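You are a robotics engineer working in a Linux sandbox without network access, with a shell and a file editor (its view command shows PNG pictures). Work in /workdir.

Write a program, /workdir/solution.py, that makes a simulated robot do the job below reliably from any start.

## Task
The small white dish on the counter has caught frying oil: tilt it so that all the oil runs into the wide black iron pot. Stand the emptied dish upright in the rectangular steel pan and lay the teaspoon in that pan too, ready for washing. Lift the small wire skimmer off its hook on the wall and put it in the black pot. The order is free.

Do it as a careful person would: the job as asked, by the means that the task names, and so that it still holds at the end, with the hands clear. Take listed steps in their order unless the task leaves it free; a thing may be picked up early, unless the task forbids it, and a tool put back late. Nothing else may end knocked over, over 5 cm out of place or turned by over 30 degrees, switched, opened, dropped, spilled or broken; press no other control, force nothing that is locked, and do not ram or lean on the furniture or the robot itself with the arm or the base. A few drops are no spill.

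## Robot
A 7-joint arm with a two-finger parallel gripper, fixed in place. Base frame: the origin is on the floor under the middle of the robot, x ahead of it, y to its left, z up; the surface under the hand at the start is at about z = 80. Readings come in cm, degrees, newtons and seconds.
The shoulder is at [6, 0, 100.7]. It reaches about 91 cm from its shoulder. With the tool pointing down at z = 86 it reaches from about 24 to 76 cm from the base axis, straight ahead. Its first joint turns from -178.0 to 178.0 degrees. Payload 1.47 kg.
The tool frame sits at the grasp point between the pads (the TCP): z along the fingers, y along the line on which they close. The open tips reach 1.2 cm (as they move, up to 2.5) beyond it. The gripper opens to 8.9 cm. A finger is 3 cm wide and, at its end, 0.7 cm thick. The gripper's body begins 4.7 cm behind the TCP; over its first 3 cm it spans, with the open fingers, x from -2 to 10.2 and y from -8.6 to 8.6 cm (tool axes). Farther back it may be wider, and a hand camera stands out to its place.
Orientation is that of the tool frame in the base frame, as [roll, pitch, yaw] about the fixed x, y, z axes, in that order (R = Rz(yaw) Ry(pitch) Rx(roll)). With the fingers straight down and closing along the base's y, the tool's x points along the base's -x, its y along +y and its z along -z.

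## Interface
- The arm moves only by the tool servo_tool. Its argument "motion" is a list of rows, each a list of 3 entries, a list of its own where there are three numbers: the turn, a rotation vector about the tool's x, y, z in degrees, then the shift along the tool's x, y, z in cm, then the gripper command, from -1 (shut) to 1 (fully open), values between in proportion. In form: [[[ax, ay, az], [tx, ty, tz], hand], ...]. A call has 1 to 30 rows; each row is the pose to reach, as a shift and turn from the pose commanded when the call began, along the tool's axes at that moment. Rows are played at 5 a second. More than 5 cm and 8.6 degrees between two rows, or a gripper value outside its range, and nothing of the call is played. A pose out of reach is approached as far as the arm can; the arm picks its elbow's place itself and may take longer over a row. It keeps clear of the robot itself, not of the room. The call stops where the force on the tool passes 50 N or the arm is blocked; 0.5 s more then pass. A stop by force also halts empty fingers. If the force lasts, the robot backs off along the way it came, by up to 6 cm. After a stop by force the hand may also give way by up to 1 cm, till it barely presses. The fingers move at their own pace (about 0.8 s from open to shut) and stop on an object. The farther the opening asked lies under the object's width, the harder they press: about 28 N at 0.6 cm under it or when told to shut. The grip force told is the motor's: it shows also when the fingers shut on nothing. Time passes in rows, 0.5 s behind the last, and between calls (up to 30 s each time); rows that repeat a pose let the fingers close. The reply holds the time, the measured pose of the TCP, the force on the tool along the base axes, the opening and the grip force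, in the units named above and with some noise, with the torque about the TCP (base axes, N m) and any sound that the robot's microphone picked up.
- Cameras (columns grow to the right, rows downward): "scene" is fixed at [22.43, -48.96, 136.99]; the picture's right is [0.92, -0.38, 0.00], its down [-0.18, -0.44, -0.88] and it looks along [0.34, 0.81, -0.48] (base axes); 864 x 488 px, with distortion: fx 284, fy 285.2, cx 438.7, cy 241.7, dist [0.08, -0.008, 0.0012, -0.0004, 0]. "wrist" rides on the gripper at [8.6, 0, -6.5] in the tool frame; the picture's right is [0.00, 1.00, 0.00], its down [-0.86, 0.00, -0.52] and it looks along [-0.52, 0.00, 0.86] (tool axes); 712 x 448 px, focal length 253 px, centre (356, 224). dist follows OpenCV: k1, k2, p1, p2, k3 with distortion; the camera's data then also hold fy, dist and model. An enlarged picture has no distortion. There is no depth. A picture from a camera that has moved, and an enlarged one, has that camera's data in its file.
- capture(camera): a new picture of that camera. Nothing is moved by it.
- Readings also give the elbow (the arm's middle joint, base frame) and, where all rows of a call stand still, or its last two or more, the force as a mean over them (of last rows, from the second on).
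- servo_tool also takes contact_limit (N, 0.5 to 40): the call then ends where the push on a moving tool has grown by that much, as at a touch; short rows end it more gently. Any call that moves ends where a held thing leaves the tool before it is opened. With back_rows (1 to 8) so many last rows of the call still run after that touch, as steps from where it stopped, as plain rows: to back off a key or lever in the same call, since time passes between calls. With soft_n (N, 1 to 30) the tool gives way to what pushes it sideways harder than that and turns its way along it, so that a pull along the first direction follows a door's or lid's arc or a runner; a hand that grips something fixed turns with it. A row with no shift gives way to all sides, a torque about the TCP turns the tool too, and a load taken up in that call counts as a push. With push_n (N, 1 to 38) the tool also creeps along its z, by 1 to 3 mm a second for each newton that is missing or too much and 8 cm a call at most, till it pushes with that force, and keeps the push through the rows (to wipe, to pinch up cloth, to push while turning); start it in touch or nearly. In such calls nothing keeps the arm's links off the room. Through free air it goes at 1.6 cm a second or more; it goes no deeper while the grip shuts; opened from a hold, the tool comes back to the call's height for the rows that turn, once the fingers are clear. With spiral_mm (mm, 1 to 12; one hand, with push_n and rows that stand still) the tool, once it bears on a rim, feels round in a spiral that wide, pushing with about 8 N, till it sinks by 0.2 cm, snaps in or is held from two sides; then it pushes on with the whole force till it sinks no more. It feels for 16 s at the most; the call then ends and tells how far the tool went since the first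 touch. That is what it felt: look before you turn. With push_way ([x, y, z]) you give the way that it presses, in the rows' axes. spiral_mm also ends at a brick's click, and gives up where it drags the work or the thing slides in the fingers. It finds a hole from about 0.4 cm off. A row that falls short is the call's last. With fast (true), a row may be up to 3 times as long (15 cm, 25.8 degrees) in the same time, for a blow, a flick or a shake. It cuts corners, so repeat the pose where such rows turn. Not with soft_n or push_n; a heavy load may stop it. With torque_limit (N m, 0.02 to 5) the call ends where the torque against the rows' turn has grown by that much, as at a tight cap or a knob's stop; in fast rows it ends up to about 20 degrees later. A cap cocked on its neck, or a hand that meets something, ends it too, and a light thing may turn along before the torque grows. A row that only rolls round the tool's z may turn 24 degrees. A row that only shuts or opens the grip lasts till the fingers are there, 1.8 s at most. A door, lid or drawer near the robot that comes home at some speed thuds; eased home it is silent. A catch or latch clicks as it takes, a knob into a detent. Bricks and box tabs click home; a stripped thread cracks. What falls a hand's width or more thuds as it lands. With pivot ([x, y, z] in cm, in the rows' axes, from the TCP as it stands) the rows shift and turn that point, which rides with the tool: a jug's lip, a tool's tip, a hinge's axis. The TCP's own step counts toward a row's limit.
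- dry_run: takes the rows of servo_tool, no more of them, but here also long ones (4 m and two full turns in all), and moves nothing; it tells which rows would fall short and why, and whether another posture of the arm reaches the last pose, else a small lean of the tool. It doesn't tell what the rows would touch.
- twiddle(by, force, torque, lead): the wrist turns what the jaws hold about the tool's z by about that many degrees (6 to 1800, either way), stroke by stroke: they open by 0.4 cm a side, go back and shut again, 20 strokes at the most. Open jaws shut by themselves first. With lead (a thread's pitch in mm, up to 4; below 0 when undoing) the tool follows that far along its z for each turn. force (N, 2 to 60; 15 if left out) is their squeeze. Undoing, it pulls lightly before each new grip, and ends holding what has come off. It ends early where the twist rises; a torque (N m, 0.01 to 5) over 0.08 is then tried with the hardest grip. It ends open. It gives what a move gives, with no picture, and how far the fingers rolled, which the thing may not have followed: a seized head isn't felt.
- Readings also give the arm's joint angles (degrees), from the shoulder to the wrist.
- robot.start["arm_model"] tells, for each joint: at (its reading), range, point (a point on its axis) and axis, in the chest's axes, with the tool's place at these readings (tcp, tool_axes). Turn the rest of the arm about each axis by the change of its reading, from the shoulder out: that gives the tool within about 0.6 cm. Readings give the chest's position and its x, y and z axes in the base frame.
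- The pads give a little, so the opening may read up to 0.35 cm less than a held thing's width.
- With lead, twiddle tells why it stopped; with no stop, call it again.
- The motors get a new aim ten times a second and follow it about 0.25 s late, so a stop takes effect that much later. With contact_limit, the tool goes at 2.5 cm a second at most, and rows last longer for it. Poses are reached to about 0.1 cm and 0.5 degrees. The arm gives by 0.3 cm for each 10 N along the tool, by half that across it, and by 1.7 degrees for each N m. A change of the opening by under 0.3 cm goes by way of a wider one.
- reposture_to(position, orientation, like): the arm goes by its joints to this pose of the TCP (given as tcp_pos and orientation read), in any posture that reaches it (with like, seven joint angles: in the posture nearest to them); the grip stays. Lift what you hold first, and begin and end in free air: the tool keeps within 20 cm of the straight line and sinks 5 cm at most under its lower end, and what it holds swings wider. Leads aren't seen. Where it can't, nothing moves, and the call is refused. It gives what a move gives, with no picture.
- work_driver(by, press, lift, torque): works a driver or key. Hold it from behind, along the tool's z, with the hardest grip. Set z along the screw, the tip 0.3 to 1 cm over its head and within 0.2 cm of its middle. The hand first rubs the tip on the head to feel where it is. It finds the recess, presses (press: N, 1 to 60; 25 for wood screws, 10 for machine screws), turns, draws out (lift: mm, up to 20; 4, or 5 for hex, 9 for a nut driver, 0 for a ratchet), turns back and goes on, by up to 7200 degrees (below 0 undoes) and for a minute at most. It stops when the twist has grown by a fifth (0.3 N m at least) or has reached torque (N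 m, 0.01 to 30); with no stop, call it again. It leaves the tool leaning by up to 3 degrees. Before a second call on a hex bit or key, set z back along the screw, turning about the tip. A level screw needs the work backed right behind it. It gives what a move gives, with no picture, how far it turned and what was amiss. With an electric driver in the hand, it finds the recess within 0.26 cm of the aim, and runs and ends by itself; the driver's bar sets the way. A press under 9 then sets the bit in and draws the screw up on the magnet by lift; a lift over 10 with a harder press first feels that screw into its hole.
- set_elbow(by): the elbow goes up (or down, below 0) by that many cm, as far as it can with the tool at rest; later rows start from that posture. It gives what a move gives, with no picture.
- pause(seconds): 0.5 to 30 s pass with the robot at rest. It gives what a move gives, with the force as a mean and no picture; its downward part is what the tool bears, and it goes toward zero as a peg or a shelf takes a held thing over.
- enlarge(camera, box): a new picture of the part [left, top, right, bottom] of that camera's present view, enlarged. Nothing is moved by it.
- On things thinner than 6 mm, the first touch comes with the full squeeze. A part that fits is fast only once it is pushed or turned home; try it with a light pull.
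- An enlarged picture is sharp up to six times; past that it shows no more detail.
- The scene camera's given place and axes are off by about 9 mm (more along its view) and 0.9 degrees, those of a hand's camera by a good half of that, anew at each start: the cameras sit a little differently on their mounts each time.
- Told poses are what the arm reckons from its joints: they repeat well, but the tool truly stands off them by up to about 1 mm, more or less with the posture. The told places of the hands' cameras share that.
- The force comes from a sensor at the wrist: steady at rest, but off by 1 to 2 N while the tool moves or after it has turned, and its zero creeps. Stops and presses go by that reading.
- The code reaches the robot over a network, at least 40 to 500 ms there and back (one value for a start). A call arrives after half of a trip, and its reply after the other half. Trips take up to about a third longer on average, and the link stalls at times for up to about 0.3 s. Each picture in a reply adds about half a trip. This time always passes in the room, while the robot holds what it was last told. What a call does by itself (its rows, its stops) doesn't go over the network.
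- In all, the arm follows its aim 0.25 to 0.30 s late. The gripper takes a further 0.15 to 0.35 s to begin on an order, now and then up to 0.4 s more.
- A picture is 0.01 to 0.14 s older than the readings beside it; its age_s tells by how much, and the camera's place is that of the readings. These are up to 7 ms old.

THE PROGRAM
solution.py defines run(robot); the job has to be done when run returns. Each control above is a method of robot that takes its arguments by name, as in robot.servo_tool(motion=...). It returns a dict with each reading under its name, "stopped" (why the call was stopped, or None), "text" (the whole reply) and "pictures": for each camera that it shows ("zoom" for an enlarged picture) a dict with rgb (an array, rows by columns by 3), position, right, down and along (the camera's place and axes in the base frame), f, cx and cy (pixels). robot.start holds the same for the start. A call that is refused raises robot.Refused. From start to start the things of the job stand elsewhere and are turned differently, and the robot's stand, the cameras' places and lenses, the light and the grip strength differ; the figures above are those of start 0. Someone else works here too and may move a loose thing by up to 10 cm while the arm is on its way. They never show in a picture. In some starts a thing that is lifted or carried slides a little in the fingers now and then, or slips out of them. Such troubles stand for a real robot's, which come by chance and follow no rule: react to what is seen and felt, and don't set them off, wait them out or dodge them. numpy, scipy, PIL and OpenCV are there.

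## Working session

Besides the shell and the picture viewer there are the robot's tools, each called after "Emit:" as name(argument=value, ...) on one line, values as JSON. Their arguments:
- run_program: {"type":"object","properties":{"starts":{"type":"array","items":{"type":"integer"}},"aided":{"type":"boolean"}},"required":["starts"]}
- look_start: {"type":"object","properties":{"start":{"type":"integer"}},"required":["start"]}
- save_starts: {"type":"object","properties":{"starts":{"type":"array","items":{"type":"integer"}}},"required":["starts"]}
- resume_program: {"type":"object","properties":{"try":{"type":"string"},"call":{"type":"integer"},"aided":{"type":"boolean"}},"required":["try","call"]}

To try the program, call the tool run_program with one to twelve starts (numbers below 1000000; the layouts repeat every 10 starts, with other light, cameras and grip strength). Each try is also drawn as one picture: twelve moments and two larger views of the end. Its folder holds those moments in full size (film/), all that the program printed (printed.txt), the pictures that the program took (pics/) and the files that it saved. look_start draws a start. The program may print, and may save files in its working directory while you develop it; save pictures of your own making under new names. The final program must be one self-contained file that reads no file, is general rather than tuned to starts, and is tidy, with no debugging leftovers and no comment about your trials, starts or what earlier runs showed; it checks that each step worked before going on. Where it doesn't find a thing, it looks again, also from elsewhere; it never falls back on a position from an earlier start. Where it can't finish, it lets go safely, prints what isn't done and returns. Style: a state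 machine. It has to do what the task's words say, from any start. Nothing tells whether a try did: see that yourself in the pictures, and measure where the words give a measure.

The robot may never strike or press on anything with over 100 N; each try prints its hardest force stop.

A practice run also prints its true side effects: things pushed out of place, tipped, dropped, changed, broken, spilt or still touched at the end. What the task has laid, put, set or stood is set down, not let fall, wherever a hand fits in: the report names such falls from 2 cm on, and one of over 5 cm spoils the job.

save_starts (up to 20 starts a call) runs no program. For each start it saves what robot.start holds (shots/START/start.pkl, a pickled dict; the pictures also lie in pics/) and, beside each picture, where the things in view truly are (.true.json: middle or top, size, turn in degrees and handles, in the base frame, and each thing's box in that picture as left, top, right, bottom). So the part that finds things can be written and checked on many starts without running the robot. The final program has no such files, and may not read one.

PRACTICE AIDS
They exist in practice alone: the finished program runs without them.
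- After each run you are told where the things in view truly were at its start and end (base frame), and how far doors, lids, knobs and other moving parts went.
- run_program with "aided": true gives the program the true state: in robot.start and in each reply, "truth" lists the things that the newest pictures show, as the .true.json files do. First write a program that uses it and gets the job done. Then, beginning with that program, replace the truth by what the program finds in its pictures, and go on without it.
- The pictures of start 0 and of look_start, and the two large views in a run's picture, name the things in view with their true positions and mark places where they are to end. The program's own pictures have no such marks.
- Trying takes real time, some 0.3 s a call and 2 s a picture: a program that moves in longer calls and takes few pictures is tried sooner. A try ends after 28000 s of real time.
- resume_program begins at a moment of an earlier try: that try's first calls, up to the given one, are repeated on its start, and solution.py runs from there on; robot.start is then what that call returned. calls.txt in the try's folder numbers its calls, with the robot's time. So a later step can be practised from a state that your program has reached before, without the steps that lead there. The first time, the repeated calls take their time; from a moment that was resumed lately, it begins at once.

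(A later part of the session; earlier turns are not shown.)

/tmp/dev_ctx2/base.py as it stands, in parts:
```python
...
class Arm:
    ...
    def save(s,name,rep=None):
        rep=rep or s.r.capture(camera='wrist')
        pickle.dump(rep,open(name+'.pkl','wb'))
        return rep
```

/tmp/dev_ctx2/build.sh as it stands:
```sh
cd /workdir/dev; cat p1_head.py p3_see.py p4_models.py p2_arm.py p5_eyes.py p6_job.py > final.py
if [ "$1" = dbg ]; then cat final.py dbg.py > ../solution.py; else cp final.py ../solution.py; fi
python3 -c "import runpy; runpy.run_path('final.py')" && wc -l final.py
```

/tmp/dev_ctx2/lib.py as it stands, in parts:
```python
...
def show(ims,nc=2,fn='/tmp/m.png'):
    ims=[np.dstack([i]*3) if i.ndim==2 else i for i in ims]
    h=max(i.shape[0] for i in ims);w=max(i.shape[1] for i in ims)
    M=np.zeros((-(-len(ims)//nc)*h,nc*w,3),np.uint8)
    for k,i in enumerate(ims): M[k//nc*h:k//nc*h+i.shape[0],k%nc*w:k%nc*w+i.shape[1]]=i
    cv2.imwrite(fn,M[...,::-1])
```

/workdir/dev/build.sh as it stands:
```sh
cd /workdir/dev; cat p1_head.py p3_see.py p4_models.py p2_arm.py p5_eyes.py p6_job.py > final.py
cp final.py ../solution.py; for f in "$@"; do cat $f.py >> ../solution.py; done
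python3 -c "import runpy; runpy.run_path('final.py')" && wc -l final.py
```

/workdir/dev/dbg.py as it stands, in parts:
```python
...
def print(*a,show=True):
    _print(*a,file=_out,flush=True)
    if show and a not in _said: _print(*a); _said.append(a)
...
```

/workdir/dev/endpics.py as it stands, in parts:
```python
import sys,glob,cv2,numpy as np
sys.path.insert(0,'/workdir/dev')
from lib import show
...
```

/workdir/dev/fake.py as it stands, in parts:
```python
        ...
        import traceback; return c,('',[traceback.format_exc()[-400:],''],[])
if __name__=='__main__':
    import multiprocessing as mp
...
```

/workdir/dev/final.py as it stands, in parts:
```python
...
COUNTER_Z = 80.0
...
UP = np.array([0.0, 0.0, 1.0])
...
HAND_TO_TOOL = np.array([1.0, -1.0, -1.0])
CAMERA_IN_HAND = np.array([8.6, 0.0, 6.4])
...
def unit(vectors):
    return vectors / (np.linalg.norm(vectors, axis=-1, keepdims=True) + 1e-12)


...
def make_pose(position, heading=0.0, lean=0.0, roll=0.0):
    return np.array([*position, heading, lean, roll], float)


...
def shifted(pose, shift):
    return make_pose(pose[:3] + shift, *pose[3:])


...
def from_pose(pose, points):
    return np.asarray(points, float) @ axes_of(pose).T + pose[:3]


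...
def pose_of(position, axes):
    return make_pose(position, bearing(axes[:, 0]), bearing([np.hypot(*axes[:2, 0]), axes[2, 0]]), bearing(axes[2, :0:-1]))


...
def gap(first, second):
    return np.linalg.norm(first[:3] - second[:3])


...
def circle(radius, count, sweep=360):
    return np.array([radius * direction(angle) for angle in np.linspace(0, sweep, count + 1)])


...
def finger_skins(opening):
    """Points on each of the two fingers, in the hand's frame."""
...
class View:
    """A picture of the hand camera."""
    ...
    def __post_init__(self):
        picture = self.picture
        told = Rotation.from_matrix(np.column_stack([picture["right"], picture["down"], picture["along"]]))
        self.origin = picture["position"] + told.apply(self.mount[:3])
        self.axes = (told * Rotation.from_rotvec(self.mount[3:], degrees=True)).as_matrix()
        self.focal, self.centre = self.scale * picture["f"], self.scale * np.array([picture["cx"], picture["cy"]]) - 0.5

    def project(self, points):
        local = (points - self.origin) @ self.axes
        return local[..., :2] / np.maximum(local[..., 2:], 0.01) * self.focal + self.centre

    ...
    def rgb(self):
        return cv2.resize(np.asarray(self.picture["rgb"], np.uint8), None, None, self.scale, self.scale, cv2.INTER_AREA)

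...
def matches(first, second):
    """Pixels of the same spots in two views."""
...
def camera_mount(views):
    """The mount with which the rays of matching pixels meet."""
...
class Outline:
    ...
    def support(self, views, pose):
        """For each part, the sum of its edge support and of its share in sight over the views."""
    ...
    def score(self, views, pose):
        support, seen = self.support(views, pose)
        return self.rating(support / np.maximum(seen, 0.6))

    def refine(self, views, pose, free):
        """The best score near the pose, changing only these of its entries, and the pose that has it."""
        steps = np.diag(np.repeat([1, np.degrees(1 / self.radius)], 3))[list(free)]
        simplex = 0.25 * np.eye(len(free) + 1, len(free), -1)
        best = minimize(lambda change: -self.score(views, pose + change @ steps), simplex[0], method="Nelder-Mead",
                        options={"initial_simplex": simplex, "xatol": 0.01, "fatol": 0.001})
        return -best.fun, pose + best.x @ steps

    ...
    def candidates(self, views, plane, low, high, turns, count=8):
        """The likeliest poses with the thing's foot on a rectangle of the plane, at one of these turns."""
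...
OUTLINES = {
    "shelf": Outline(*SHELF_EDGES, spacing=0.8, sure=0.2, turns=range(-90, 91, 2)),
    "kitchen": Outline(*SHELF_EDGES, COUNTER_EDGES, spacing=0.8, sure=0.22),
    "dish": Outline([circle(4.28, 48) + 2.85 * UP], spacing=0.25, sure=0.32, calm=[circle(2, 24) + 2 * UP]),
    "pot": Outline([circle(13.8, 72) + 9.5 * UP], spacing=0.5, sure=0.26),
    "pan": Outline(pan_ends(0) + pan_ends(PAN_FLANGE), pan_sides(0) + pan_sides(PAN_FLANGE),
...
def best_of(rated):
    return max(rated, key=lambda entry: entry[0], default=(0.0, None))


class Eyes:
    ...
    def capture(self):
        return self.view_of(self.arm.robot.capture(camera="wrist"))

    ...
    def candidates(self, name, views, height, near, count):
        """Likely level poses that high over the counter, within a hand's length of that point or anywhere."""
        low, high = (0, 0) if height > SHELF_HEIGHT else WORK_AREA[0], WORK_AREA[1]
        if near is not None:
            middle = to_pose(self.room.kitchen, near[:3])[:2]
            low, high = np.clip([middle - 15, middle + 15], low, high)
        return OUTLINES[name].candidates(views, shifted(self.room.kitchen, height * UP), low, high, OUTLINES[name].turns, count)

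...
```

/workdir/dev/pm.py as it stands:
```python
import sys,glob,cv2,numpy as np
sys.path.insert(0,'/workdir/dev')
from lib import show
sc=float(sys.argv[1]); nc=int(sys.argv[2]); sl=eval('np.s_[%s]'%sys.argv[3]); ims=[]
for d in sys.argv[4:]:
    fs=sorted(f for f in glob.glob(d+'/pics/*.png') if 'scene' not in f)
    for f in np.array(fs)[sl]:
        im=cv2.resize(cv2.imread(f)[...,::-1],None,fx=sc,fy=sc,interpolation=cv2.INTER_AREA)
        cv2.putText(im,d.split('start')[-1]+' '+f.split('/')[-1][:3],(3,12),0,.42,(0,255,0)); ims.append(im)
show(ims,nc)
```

View /tmp/m.png

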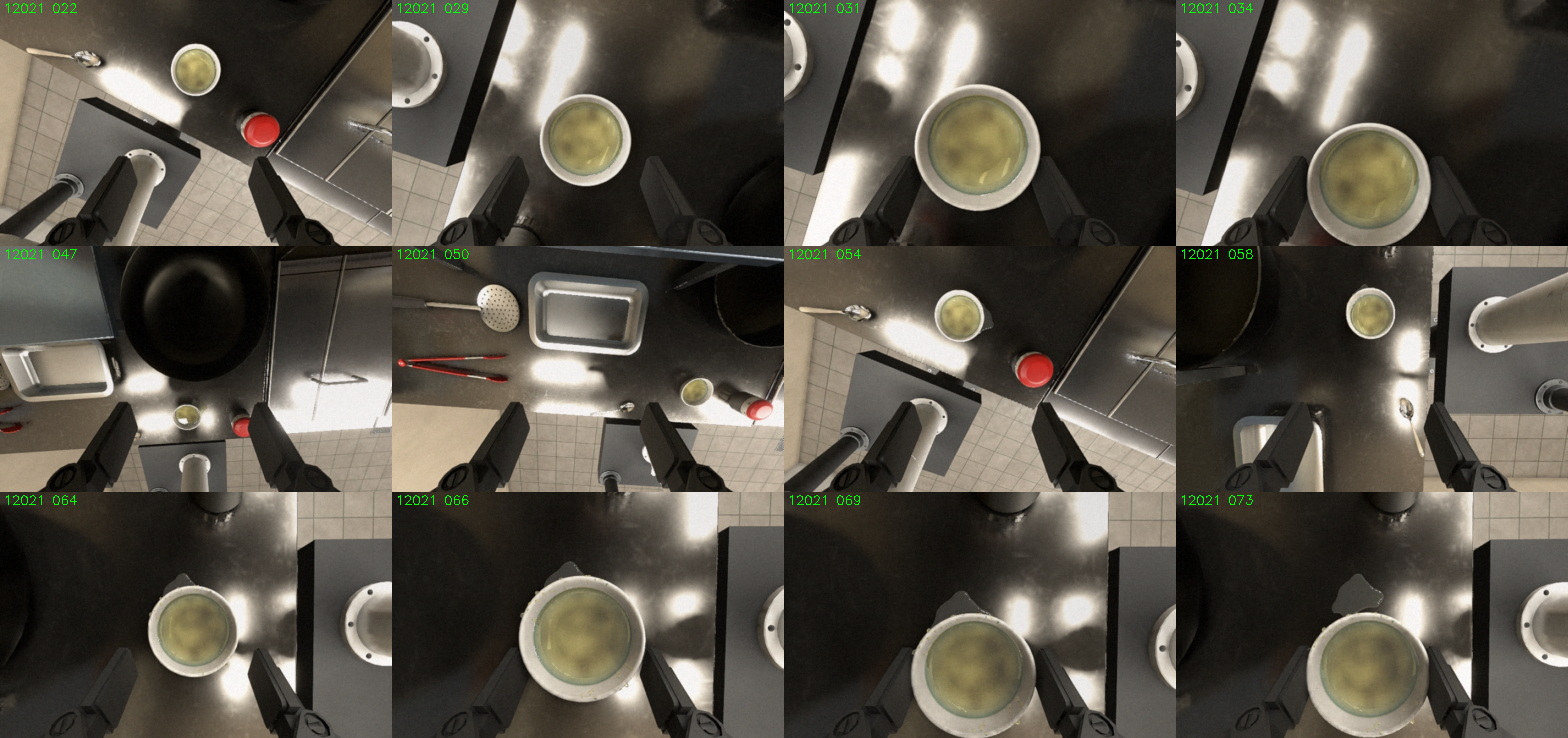

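```bash
cd /workdir; cat > solution.py <<'EOF'
def run(robot):
    print(robot.start["text"][:900])
    robot.capture(camera="wrist"); robot.capture(camera="scene")
EOF
```

```text
(no output)
```

Emit:
resume_program(try="022_start12021", call=29)

```text
start 12021: the program ran to its end; ended at 66 s after 2 calls; force stops 0; side effects: spilled 3 ml or g; something was spilt; picture: runs/023_start12021/film.png
truly, at the start (base frame, cm): dip dish middle [35.3, -0.8, 81.5], turned 5.0 degrees; iron pot middle [62.2, -4.7, 84.8], turned 156.0 degrees; steel pan middle [51.8, 31.2, 82.0], turned 90.0 degrees; teaspoon middle [26.0, 21.9, 80.7], turned -70.0 degrees; small skimmer middle [84.1, 15.0, 130.6], turned -90.0 degrees; dial middle [32.0, -16.0, 84.8], turned to 0.0 degrees (shut 0.0, open 355.0)
truly, at the end (base frame, cm): dip dish middle [34.8, -0.2, 81.5], turned 5.0 degrees; iron pot middle [62.2, -4.7, 84.8], turned 156.0 degrees; steel pan middle [51.8, 31.2, 82.0], turned 90.0 degrees; teaspoon middle [26.0, 21.9, 80.7], turned -70.0 degrees; small skimmer middle [84.1, 15.0, 130.6], turned -90.0 degrees; dial middle [32.0, -16.0, 84.8], turned to 0.0 degrees (shut 0.0, open 355.0); kitchen timer middle [32.0, -16.0, 81.7], turned -90.0 degrees; left fryer power button middle [23.2, -29.0, 70.0], slid to -0.0 (shut 0.0, open 0.4); left fryer cover middle [50.5, -41.8, 82.7], turned -90.0 degrees
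truly, parts that move: dial turns from 0 (shut) to 355 (open) degrees: 0 at the start, 0 to 0 on the way, 0 at the end; left fryer power button slides from 0 (shut) to 4 (open) mm: -0 at the start, -0 to -0 on the way, -0 at the end; left fryer thermostat turns from 0 (shut) to 270 (open) degrees: 0 at the start, 0 to 0 on the way, 0 at the end
time_s: 65.9
tcp_pos: [35.98, -3.17, 86.12]
orientation: [-179.9, -29.8, 108.4]
contact_force: [0.2, 0.0, -0.2]
moment: [0.01, 0.03, 0.0]
gripper_width: 0.0
gripper_force: 22.0
joint angles: [57.8, -39.8, -78.1, 145.8, -15.0, 62.0, -110.3]
elbow: [0.8, -17.89, 123.88]
joints allow a turn about the tool's z of: [310.0, -100.0]
chest position: [0.01, -0.0, 100.68]
chest axes: [[1.0, 0.0, 0.0], [0.0, 1.0, 0.0], [0.0, 0.0, 1.0]]
stopped in row 8: the held thing left the tool; the commanded pose is now the measured one
```

```bash
cd /workdir; bash dev/build.sh; python3 - <<'EOF'
import cv2,glob,numpy as np
fs=sorted(glob.glob('runs/023_start12021/pics/*.png'))[-2:]
ims=[cv2.imread(f) for f in fs]; print(fs)
ims=[cv2.resize(i,(int(i.shape[1]*448/i.shape[0]),448)) for i in ims]
cv2.imwrite('/tmp/m.png',np.hstack(ims))
EOF
```

```text
1473 final.py
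['runs/023_start12021/pics/038_wrist.png', 'runs/023_start12021/pics/039_scene.png']
```

View /tmp/m.png

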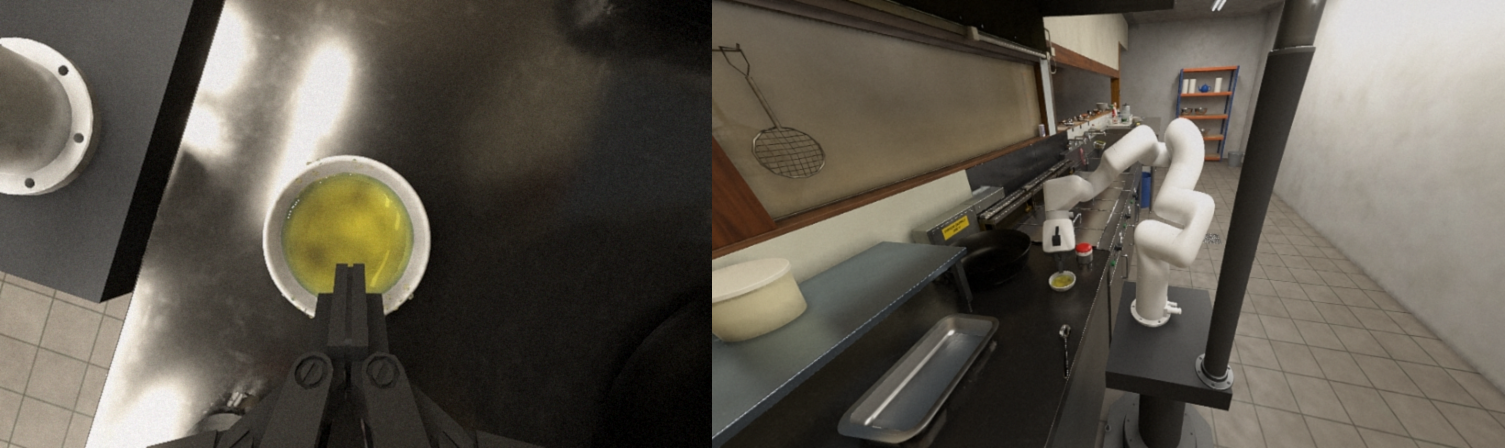

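```bash
cd /workdir; ls dev; cat dev/lib.py | head -60; python3 dev/pm.py 0.5 4 '0:8' runs/022_start7575
```

```text
base.py
build.sh
cal.py
data.py
dbg.py
dishes.py
ed.py
endpics.py
ev.py
exp1.py
fake.py
final.py
fix0.npy
fixlk.pkl
fixsift.pkl
inj.py
inj2.py
inj3.py
inj4.py
kin.py
lg.sh
lib.py
mont.py
old
p1_head.py
p2_arm.py
p3_see.py
p4_models.py
p5_eyes.py
p6_job.py
pm.py
scan.py
sh.py
st.py
t_det.py
t_tumble.py
import numpy as np, cv2, pickle, json
from scipy.spatial.transform import Rotation as Ro
np.set_printoptions(precision=2, suppress=True, linewidth=160)
def unit(v):
    v=np.asarray(v,float); return v/np.linalg.norm(v)
def frame(z, y):
    z=unit(z); y=np.asarray(y,float); y=unit(y-z*(y@z)); return np.column_stack([np.cross(y,z),y,z])
def rot(axis,deg): return Ro.from_rotvec(unit(axis)*np.radians(deg)).as_matrix()
DOWN=frame([0,0,-1],[0,1,0])
class Arm:
    def __init__(s,robot):
        s.r=robot; s.last=robot.start
        s.p=np.array(s.last['tcp_pos']); s.R=Ro.from_euler('xyz',s.last['orientation'],degrees=True).as_matrix(); s.g=1.0; s.n=0
    def meas(s):
        return np.array(s.last['tcp_pos']), Ro.from_euler('xyz',s.last['orientation'],degrees=True).as_matrix()
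    def go(s,p=None,R=None,g=None,v=4.0,w=7.5,hold=0,**kw):
        p=s.p if p is None else np.asarray(p,float); R=s.R if R is None else R
        if g is not None: s.g=g
        rv=Ro.from_matrix(s.R.T@R).as_rotvec(degrees=True)
        n=max(1,int(np.ceil(max(np.linalg.norm(p-s.p)/v,np.linalg.norm(rv)/w))))
        poses=[(s.p+(p-s.p)*k/n, s.R@Ro.from_rotvec(rv*k/n,degrees=True).as_matrix()) for k in range(1,n+1)]+[(p,R)]*hold
        for i in range(0,len(poses),30):
            ch=poses[i:i+30]
            rows=[[Ro.from_matrix(s.R.T@b).as_rotvec(degrees=True).tolist(),(s.R.T@(a-s.p)).tolist(),s.g] for a,b in ch]
            s.last=s.r.servo_tool(motion=rows,**kw)
            s.p,s.R=ch[-1]
            mp,mR=s.meas()
            if s.last['stopped'] or np.linalg.norm(mp-s.p)>0.5:
                print('STOP',s.last['text'].split('\n')[-1][:150],mp); s.p,s.R=mp,mR; break
        return s.last
    def save(s,name,rep=None):
        rep=rep or s.r.capture(camera='wrist')
        pickle.dump(rep,open(name+'.pkl','wb'))
        return rep
class Kin:
    def __init__(s,start):
        m=start['arm_model']; c=np.array(start['chest position'])
        s.q0=np.array(m['at']); s.lim=np.array(m['range']); s.pt=np.array(m['point'])+c; s.ax=np.array([unit(a) for a in m['axis']])
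        s.tcp=np.array(m['tcp'])+c; s.R0=np.array(m['tool_axes']).T
    def fk(s,q):
        Rs=Ro.from_rotvec(s.ax*np.radians(q-s.q0)[:,None]).as_matrix()
        R=np.eye(3);t=np.zeros(3);P=[];A=[]
        for i in range(7):
            P.append(R@s.pt[i]+t);A.append(R@s.ax[i])
            t=t+R@(s.pt[i]-Rs[i]@s.pt[i]);R=R@Rs[i]
        return R@s.tcp+t,R@s.R0,np.array(P),np.array(A)
    def ik(s,q,p,R,n=30,pref=None):
        q=np.array(q,float)
        for _ in range(n):
            a,B,P,A=s.fk(q)
            e=np.r_[(p-a)/100,Ro.from_matrix(R@B.T).as_rotvec()*.3]
            J=np.vstack([np.cross(A,a-P).T/100,A.T*.3])
            Ji=J.T@np.linalg.inv(J@J.T+1e-5*np.eye(6))
            d=np.degrees(Ji@e)
            if pref is not None: d+=(np.eye(7)-Ji@J)@(pref(q))
            d*=min(1,15/max(1e-9,np.abs(d).max()))
            q=np.clip(q+d,s.lim[:,0],s.lim[:,1])
            if np.abs(d).max()<.01:break
        return q,np.linalg.norm(e)*100
from scipy.optimize import least_squares
```

View /tmp/m.png

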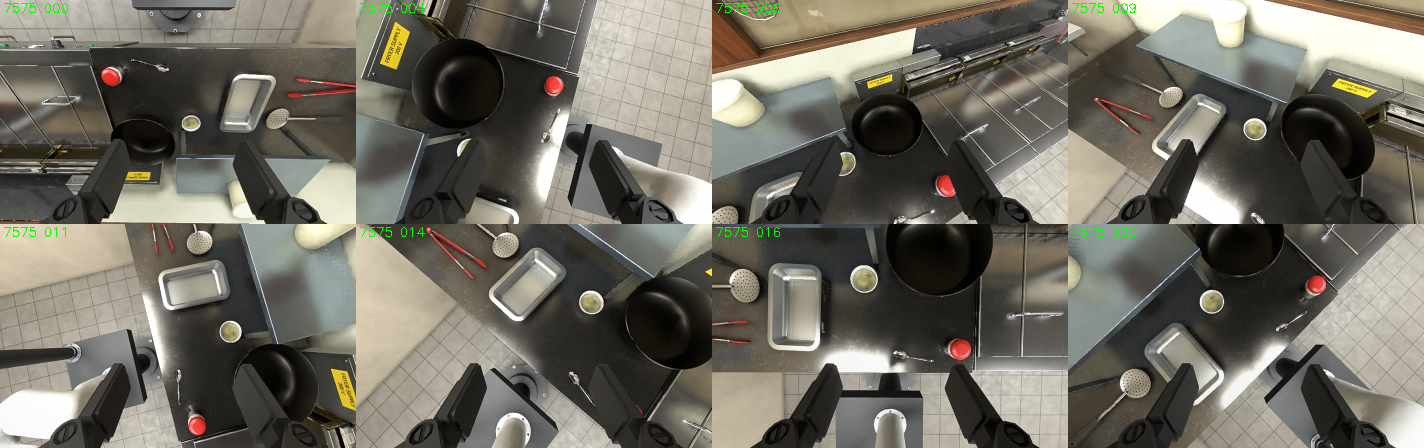

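```bash
cd /workdir; cat > dev/t_kit.py <<'EOF'
import sys,glob,json,cv2,numpy as np,pickle,os
sys.path.insert(0,'/workdir/dev')
from final import *
np.set_printoptions(precision=2,suppress=True,linewidth=170)
def load(f,mount=np.zeros(6),w=8.9):
    j=json.load(open(f[:-4]+'.json')); j['rgb']=cv2.imread(f)[...,::-1].copy(); j['position']=np.array(j['position'])
    C=np.column_stack([j['right'],j['down'],j['along']])
    Ct=np.column_stack([[0,1,0],unit(np.array([-.857,0,-.515])),unit(np.array([-.515,0,.857]))])
    H=(C@Ct.T)*HAND_TO_TOOL
    pose=pose_of(j['position']-H@CAMERA_IN_HAND,H)
    return View(j,mount,[from_pose(pose,c) for c in finger_skins(w)])
def survey(d):
    fs=sorted(glob.glob(d+'/pics/*wrist.png'))[:7]
    views=[load(f) for f in fs]
    c='/tmp/mount_'+d.split('/')[-1]+'.npy'
    if not os.path.exists(c): np.save(c,camera_mount(views))
    m=np.load(c)
    return m,[dataclasses.replace(v,mount=m) for v in views]
if __name__=='__main__':
  for d in sys.argv[1:]:
    m,views=survey(d)
    shelf,k=OUTLINES['shelf'],OUTLINES['kitchen']
    poses=shelf.candidates(views,make_pose(COUNTER_Z*UP),(0,-70),(90,70),shelf.turns)
    r=[k.refine(views,p,(0,1,3)) for p in poses]
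    b=best_of(r)
    print(d[-10:],'first',poses[0][[0,1,3]],'best',round(b[0],2),b[1][[0,1,3]],'all',np.array([s for s,_ in r]),'mount',m,flush=True)
EOF
python3 dev/t_kit.py runs/022_start* runs/020_start11[5-7]
```

```text
start10808 first [59.2 12.4  0. ] best 0.39 [59.07 12.08  0.02] all [0.39 0.03 0.04 0.03 0.02 0.1  0.11 0.02] mount [ 0.23  0.02 -0.26  0.16 -0.12 -0.28]
start11919 first [59.2  6.8  0. ] best 0.37 [59.02  6.93 -0.01] all [0.37 0.03 0.03 0.03 0.08 0.12 0.02 0.04] mount [-0.56  0.52 -0.97 -0.06  0.39 -0.45]
start12021 first [59.2  6.8  0. ] best 0.38 [59.    7.09 -0.  ] all [0.38 0.03 0.04 0.11 0.02 0.04 0.03 0.03] mount [ 0.24 -0.16  0.42 -0.22 -0.   -0.16]
start13135 first [64.  2.  0.] best 0.34 [64.05  1.96  0.04] all [0.34 0.03 0.03 0.04 0.04 0.02 0.06 0.02] mount [-0.31 -0.15 -0.05  0.23 -0.21  0.41]
_start2020 first [59.2 17.2  0. ] best 0.38 [59.08 16.99 -0.08] all [0.38 0.03 0.04 0.06 0.06 0.05 0.03 0.03] mount [ 0.02 -0.36  0.9  -0.09  0.17  0.1 ]
_start3131 first [59.2  6.8  0. ] best 0.36 [59.12  7.11  0.01] all [0.36 0.03 0.02 0.03 0.04 0.04 0.05 0.1 ] mount [-0.06 -0.12  0.6   0.06  0.49 -0.11]
_start4242 first [59.2 11.6  0. ] best 0.38 [59.1  11.96  0.06] all [0.38 0.05 0.07 0.05 0.02 0.02 0.02 0.06] mount [ 0.1  -0.02 -0.11  0.35 -0.23 -0.04]
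_start5353 first [59.2  2.   0. ] best 0.36 [59.26  2.11  0.08] all [0.36 0.03 0.03 0.1  0.03 0.02 0.02 0.02] mount [-0.24  0.54 -0.08 -0.21  0.17 -0.16]
_start6464 first [59.2  7.6  0. ] best 0.36 [59.14  7.24  0.06] all [0.36 0.03 0.1  0.05 0.01 0.05 0.02 0.03] mount [ 0.33 -0.24  0.13  0.79  0.11 -0.16]
_start7575 first [64.   2.8  0. ] best 0.2 [64.13  2.82 -0.13] all [0.2  0.04 0.05 0.03 0.1  0.02 0.02 0.03] mount [-0.21  0.11  0.5  -0.42 -0.32 -0.58]
_start8686 first [ 50.4 -33.2 -46. ] best 0.37 [ 50.46 -33.45 -44.91] all [0.37 0.03 0.04 0.03 0.07 0.02 0.02 0.02] mount [-0.14  0.02  0.17 -0.27  0.01 -0.19]
_start9797 first [64.  2.  0.] best 0.34 [64.36  2.26  0.06] all [0.34 0.03 0.05 0.03 0.03 0.02 0.02 0.03] mount [-0.51 -0.54  0.63  0.81 -0.22 -0.09]
0_start115 first [64.  2.  0.] best 0.36 [64.09  2.05  0.02] all [0.36 0.04 0.04 0.03 0.03 0.06 0.02 0.01] mount [ 0.21  0.05 -0.13 -0.46 -0.2  -0.25]
0_start116 first [ 50.4 -33.2 -46. ] best 0.35 [ 50.46 -33.54 -44.95] all [0.35 0.05 0.04 0.06 0.04 0.05 0.02 0.03] mount [-0.07  0.   -0.53  0.33  0.03  0.29]
0_start117 first [64.  2.  0.] best 0.36 [64.17  2.   -0.01] all [0.36 0.03 0.04 0.02 0.02 0.03 0.02 0.03] mount [-0.16 -0.17  0.23  0.41  0.    0.21]
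```

```bash
cd /workdir; cat > /tmp/t2.py <<'EOF'
import sys,time; sys.path.insert(0,'/workdir/dev')
from t_kit import *
k=OUTLINES['kitchen']; shelf=OUTLINES['shelf']
for d in sys.argv[1:]:
    m,views=survey(d)
    p0=shelf.candidates(views,make_pose(COUNTER_Z*UP),(0,-70),(90,70),shelf.turns)[0]
    coarse=[dataclasses.replace(v,scale=.5) for v in views]
    a,b,c=[],[],[]
    for s in [0,*circle(.6,6)[1:]]:
        p=shifted(p0,s)
        r=k.refine(views,p,(0,1,3)); a.append(r[0])
        b.append(k.refine(views,k.refine(coarse,p,(0,1,3))[1],(0,1,3))[0])
        t=time.time(); c.append(best_of([r]+[k.refine(views,shifted(r[1],q),(0,1,3)) for q in circle(.8,4)[1:]])[0]); t=time.time()-t
    print(d[-10:],np.array(a),np.array(b),np.array(c),round(t,2))
EOF
python3 /tmp/t2.py runs/022_start7575 runs/022_start8686 runs/022_start13135 runs/022_start2020 runs/022_start9797; cat runs/022_start10808/printed.txt; sed -n 70,135p runs/022_start10808/calls.txt | sed 's/ s / /; s/servo_tool/sv/' | tr '\n' ';'; python3 dev/pm.py 0.45 5 '19:39' runs/022_start10808
```

```text
_start7575 [0.2 0.2 0.2 0.2 0.2 0.2 0.2] [0.2 0.2 0.2 0.2 0.2 0.2 0.2] [0.2 0.2 0.2 0.2 0.2 0.2 0.2] 0.14
_start8686 [0.37 0.37 0.37 0.37 0.37 0.37 0.37] [0.37 0.37 0.37 0.37 0.37 0.37 0.37] [0.37 0.37 0.37 0.37 0.37 0.37 0.37] 0.22
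start13135 [0.34 0.34 0.34 0.34 0.34 0.34 0.34] [0.34 0.34 0.34 0.34 0.34 0.34 0.34] [0.34 0.34 0.34 0.34 0.34 0.34 0.34] 0.3
_start2020 [0.38 0.38 0.38 0.38 0.38 0.38 0.38] [0.38 0.38 0.38 0.38 0.38 0.38 0.38] [0.38 0.38 0.38 0.38 0.38 0.38 0.38] 0.26
_start9797 [0.34 0.34 0.34 0.17 0.34 0.34 0.34] [0.34 0.34 0.34 0.34 0.34 0.34 0.34] [0.34 0.34 0.34 0.34 0.34 0.34 0.34] 0.22
PICK_SPOON: the spoon has slipped
PICK_SPOON: a move was cut short (out of reach)
PICK_SPOON: the spoon is not where it was
The job is done.
70 142.9 sv;71 143.0 capture;72 145.0 sv;73 145.1 capture;74 146.3 sv;75 146.4 capture;76 148.0 sv;77 149.4 sv;78 150.8 sv;79 152.7 sv;80 154.1 sv;81 157.5 sv;82 158.3 reposture_to;83 159.9 sv;84 160.2 dry_run;85 162.4 sv;86 162.4 capture;87 163.2 dry_run;88 166.8 sv;89 166.8 capture;90 167.3 dry_run;91 169.7 sv;92 169.7 capture;93 170.9 dry_run;94 172.9 sv;95 172.9 capture;96 183.0 sv;97 183.2 dry_run;98 184.6 sv;99 187.8 sv;100 188.9 reposture_to;101 190.5 sv;102 190.9 dry_run;103 193.2 sv;104 193.3 capture;105 194.2 dry_run;106 197.8 sv;107 197.8 capture;108 198.6 dry_run;109 200.9 sv;110 201.0 capture;111 201.8 dry_run;112 204.1 sv;113 204.1 capture;114 212.7 sv;115 212.9 dry_run;116 216.3 sv;117 220.1 sv;118 220.9 sv;119 220.9 capture;120 223.1 sv;121 226.5 sv;122 227.4 reposture_to;123 228.9 sv;124 229.3 dry_run;125 231.5 sv;126 231.5 capture;127 233.2 dry_run;128 236.7 sv;129 236.8 capture;130 237.7 dry_run;131 240.4 sv;132 240.6 capture;133 241.2 dry_run;134 243.8 sv;135 243.8 capture;
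```

View /tmp/m.png

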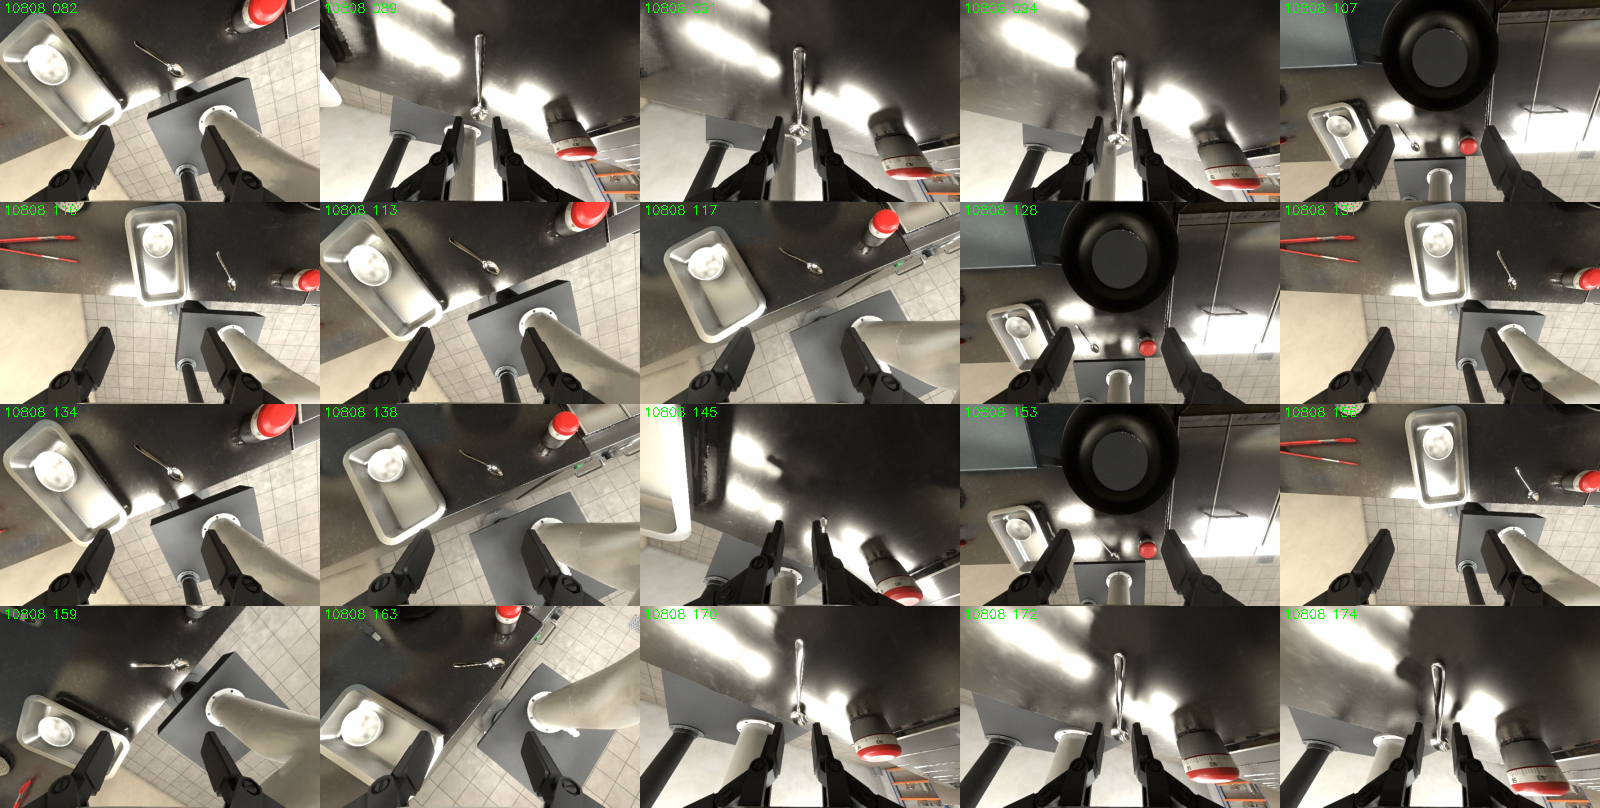

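```bash
cd /workdir; cat > /tmp/t3.py <<'EOF'
import sys,time; sys.path.insert(0,'/workdir/dev')
from t_kit import *
d='runs/022_start7575'
fs=sorted(glob.glob(d+'/pics/*wrist.png'))
V=[load(f) for f in fs[:13]]
m13=camera_mount(V); print('13',m13); print('second',camera_mount(V[7:])); m7=camera_mount(V[:7]); print('7',m7); print('1:7',camera_mount(V[1:7]))
views=V[:7]
pairs=[(a,b,*matches(views[a],views[b])) for a,b in itertools.combinations(range(7),2) if gap(views[a].origin,views[b].origin)>3]
for m in (np.zeros(6),m7,m13):
    M=[dataclasses.replace(v,mount=m) for v in views]; out=[];tot=[]
    for a,b,here,there in pairs:
        base,rays=unit(M[b].origin-M[a].origin),M[b].rays(there)
        planes=np.cross(base,M[a].rays(here)),np.cross(base,rays)
        r=M[a].focal*(planes[0]*rays).sum(1)/np.linalg.norm(np.hstack(planes),axis=1); tot+=list(r)
        out.append(f'{a}{b}:{(abs(r)<.3).sum()}/{len(r)}')
    tot=np.array(tot); print(m,(abs(tot)<.3).sum(),[round(np.log1p((tot/s)**2).sum()) for s in (3,1,.3,.15)],' '.join(out))
EOF
python3 /tmp/t3.py
```

```text
13 [-0.35  0.1   0.49 -0.42 -0.16 -0.58]
second [-0.38  0.06  0.49 -0.46 -0.05 -0.43]
7 [-0.21  0.11  0.5  -0.42 -0.32 -0.58]
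1:7 [-0.29  0.03  0.47 -0.47 -0.13 -0.42]
[0. 0. 0. 0. 0. 0.] 95 [227, 794, 1997, 2890] 01:0/9 02:0/11 03:2/35 04:0/42 05:0/58 06:1/30 12:7/28 13:8/19 14:2/15 15:0/3 16:0/31 23:5/26 24:2/26 25:0/9 26:3/29 34:5/64 35:21/43 36:24/73 45:2/92 46:12/77 56:1/29
[-0.21  0.11  0.5  -0.42 -0.32 -0.58] 473 [64, 217, 686, 1192] 01:4/9 02:2/11 03:10/35 04:20/42 05:41/58 06:16/30 12:17/28 13:2/19 14:5/15 15:0/3 16:9/31 23:17/26 24:18/26 25:8/9 26:26/29 34:39/64 35:34/43 36:64/73 45:69/92 46:54/77 56:18/29
[-0.35  0.1   0.49 -0.42 -0.16 -0.58] 448 [64, 220, 713, 1249] 01:4/9 02:1/11 03:2/35 04:5/42 05:35/58 06:16/30 12:13/28 13:3/19 14:5/15 15:0/3 16:10/31 23:20/26 24:20/26 25:6/9 26:13/29 34:41/64 35:32/43 36:64/73 45:72/92 46:62/77 56:24/29
```

```bash
cd /workdir; cat > /tmp/t4.py <<'EOF'
import sys,time; sys.path.insert(0,'/workdir/dev')
from t_kit import *
from lib import show
k=OUTLINES['kitchen']
ims=[]
for d in ('runs/022_start7575','runs/022_start13135'):
    m,views=survey(d)
    for y in (2.8,2.0,1.7):
        s,p=k.refine(views,make_pose([64.1,y,80]),(0,1,3)); su,se=k.support(views,p); print(d[-6:],round(s,2),p[[0,1,3]],su/np.maximum(se,.6),se)
    print([round(k.score(views,make_pose([64.1,y,80])),2) for y in np.arange(1.2,3.4,.2)])
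    for v in views[2:5]:
        im=v.rgb.copy()
        for q in v.project(from_pose(p,k.points))[::2]:
            if abs(q).max()<2000: cv2.circle(im,tuple(np.round(q).astype(int)),0,(255,0,0),-1)
        ims.append(im)
show(ims[:2]+ims[3:5],2)
EOF
python3 /tmp/t4.py
```

```text
rt7575 0.2 [64.13  2.79 -0.11] [0.08 0.49 0.15 0.22 0.25 0.  ] [5.25 3.46 1.64 2.52 4.76 0.  ]
rt7575 0.2 [64.14  2.81 -0.14] [0.08 0.5  0.16 0.22 0.25 0.  ] [5.25 3.46 1.64 2.52 4.76 0.  ]
rt7575 0.2 [64.14  2.77 -0.09] [0.09 0.5  0.14 0.22 0.25 0.  ] [5.25 3.46 1.64 2.52 4.76 0.  ]
[np.float64(0.04), np.float64(0.04), np.float64(0.03), np.float64(0.05), np.float64(0.08), np.float64(0.1), np.float64(0.17), np.float64(0.2), np.float64(0.2), np.float64(0.17), np.float64(0.1)]
t13135 0.34 [64.05  1.97  0.04] [0.24 0.53 0.38 0.2  0.46 0.  ] [5.45 4.25 1.73 2.62 4.72 0.  ]
t13135 0.34 [64.04  1.98  0.02] [0.24 0.53 0.38 0.2  0.46 0.  ] [5.45 4.25 1.73 2.62 4.72 0.  ]
t13135 0.34 [64.04  1.97  0.04] [0.24 0.53 0.38 0.2  0.46 0.  ] [5.45 4.25 1.73 2.62 4.72 0.  ]
[np.float64(0.09), np.float64(0.17), np.float64(0.25), np.float64(0.31), np.float64(0.34), np.float64(0.3), np.float64(0.22), np.float64(0.1), np.float64(0.09), np.float64(0.07), np.float64(0.05)]
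```

View /tmp/m.png

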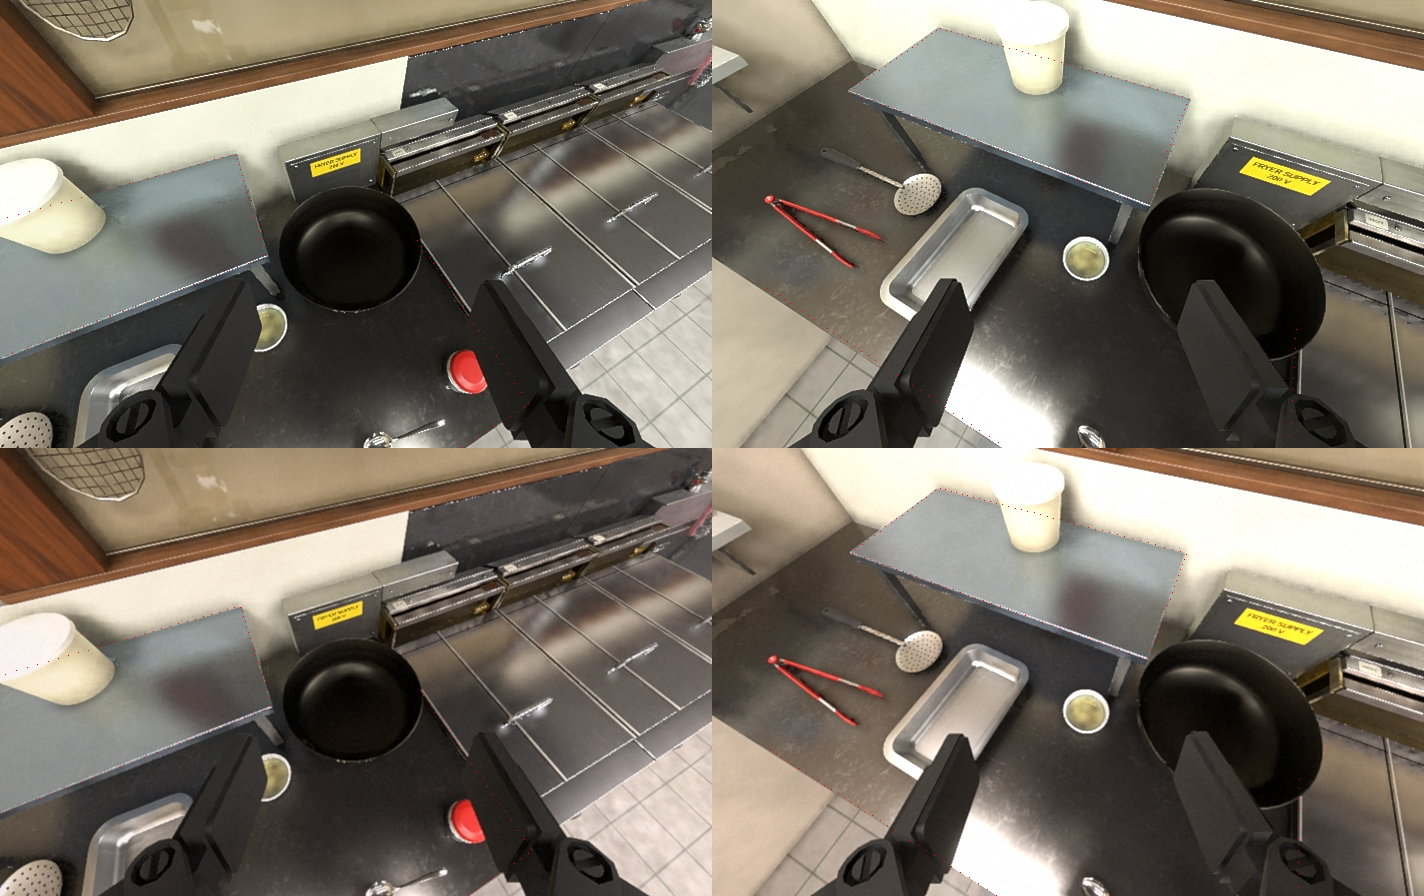

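```bash
cd /workdir; cat > /tmp/t5.py <<'EOF'
import sys,time; sys.path.insert(0,'/workdir/dev')
from t_kit import *
k=OUTLINES['kitchen']
K={0:(59.1,17,0),1:(59.1,7,0),2:(59.1,12,0),3:(59.1,2,0),4:(59.1,7,0),5:(64.1,2,0),6:(50.46,-33.5,-45),7:(64.1,2,0),8:(59.1,12,0),9:(59.1,7,0)}
out=[]
for d in sys.argv[1:]:
    x,y,h=K[int(d[-1])]
    try: m,views=survey(d)
    except Exception as e: print(d,e); continue
    s,p=k.refine(views,make_pose([x,y,80],h),(0,1,3))
    out.append((round(s,2),d[5:],(p[:2]-[x,y]).round(2).tolist()))
out.sort(); print(len(out)); print(*out[:8],sep='\n'); print(np.std([o[2] for o in out],axis=0))
EOF
(OMP_NUM_THREADS=1 python3 /tmp/t5.py runs/01[345]_start* > /tmp/o1 2>&1 &  OMP_NUM_THREADS=1 python3 /tmp/t5.py runs/01[6789]_start* runs/020* > /tmp/o2 2>&1; wait); cat /tmp/o1 /tmp/o2
```

```text
23
(np.float64(0.24), '014_start61', [-0.01, -0.33])
(np.float64(0.28), '015_start74', [0.22, 0.37])
(np.float64(0.34), '013_start50', [0.36, 0.19])
(np.float64(0.34), '014_start63', [0.1, 0.29])
(np.float64(0.35), '013_start56', [-0.25, 0.08])
(np.float64(0.35), '014_start65', [-0.1, -0.23])
(np.float64(0.35), '014_start69', [-0.05, 0.02])
(np.float64(0.35), '015_start70', [-0.11, 0.16])
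[0.14 0.16]
34
(np.float64(0.26), '019_start107', [0.28, 0.41])
(np.float64(0.3), '020_start112', [0.21, 0.36])
(np.float64(0.32), '019_start109', [-0.11, 0.0])
(np.float64(0.33), '018_start88', [0.32, 0.2])
(np.float64(0.34), '016_start89', [0.11, 0.02])
(np.float64(0.35), '017_start80', [-0.1, 0.15])
(np.float64(0.35), '019_start102', [-0.07, 0.12])
(np.float64(0.35), '020_start110', [-0.1, 0.02])
[0.12 0.11]
```

```bash
cd /workdir; cat > /tmp/t6.py <<'EOF'
import sys,time; sys.path.insert(0,'/workdir/dev')
from t_kit import *
k=OUTLINES['kitchen']
K={0:(59.1,17,0),1:(59.1,7,0),2:(59.1,12,0),3:(59.1,2,0),4:(59.1,7,0),5:(64.1,2,0),6:(50.46,-33.5,-45),7:(64.1,2,0),8:(59.1,12,0),9:(59.1,7,0)}
fs=sorted(glob.glob('runs/022_start7575/pics/*wrist.png'))
V=[load(f,np.array([-0.35,0.1,0.49,-0.42,-0.16,-0.58])) for f in fs[:13]]
print(k.refine(V,make_pose([64.1,2.4,80]),(0,1,3)))
for d in sys.argv[1:]:
    x,y,h=K[int(d[-1])]
    m,views=survey(d)
    s,p=k.refine(views,make_pose([x,y,80],h),(0,1,3))
    def f(c):
        for v in views: v.mount=m+c[3:]; v.__post_init__()
        return -k.score(views,p+[c[0],c[1],0,c[2],0,0])
    c=np.zeros(9)
    for _ in range(2): r=minimize(f,c,method='Nelder-Mead',options=dict(initial_simplex=c+.25*np.eye(10,9,-1),xatol=.01,fatol=.0005)); c=r.x
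    print(d[5:],round(s,2),round(-r.fun,2),'pos err',p[:2]+c[:2]-[x,y],'mount',m,'change',c[3:])
EOF
python3 /tmp/t6.py runs/022_start7575 runs/014_start61 runs/015_start74 runs/019_start107 runs/020_start112 runs/022_start13135 runs/022_start2020 runs/022_start8686 runs/022_start4242 runs/022_start3131
```

```text
(np.float64(0.29326104150323395), array([64.15,  2.33, 80.  ,  0.  ,  0.  ,  0.  ]))
022_start7575 0.2 0.36 pos err [0.   0.46] mount [-0.21  0.11  0.5  -0.42 -0.32 -0.58] change [-0.27 -0.03  0.42  0.01  0.17 -0.27]
014_start61 0.24 0.36 pos err [ 0.1  -0.33] mount [-0.01  0.01 -0.22 -0.38 -0.16  0.25] change [-0.09  0.03 -0.14  0.15  0.15  0.43]
015_start74 0.28 0.38 pos err [0.1  0.33] mount [-0.6  -0.43 -0.05  0.4   0.4  -0.24] change [-0.15 -0.01  0.18 -0.06  0.05 -0.3 ]
019_start107 0.26 0.35 pos err [0.13 0.37] mount [-0.14  0.08  0.37  0.09  0.03  0.59] change [ 0.09 -0.04  0.3  -0.08 -0.16 -0.23]
020_start112 0.3 0.37 pos err [0.13 0.33] mount [-0.24  0.26  0.45 -0.09 -0.08 -0.08] change [ 0.02 -0.15  0.17 -0.19 -0.12 -0.15]
022_start13135 0.34 0.35 pos err [-0.05  0.01] mount [-0.31 -0.15 -0.05  0.23 -0.21  0.41] change [-0.18 -0.03  0.03  0.01  0.16 -0.2 ]
022_start2020 0.38 0.38 pos err [-0.    0.01] mount [ 0.02 -0.36  0.9  -0.09  0.17  0.1 ] change [-0.07 -0.03  0.01  0.02  0.05  0.  ]
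022_start8686 0.37 0.38 pos err [0.07 0.06] mount [-0.14  0.02  0.17 -0.27  0.01 -0.19] change [-0.04 -0.05  0.02  0.01 -0.01 -0.1 ]
022_start4242 0.38 0.39 pos err [-0.   -0.06] mount [ 0.1  -0.02 -0.11  0.35 -0.23 -0.04] change [-0.09 -0.11  0.07 -0.08  0.03  0.  ]
022_start3131 0.36 0.39 pos err [-0.02  0.11] mount [-0.06 -0.12  0.6   0.06  0.49 -0.11] change [-0.09 -0.06  0.1  -0.03  0.05 -0.09]
```

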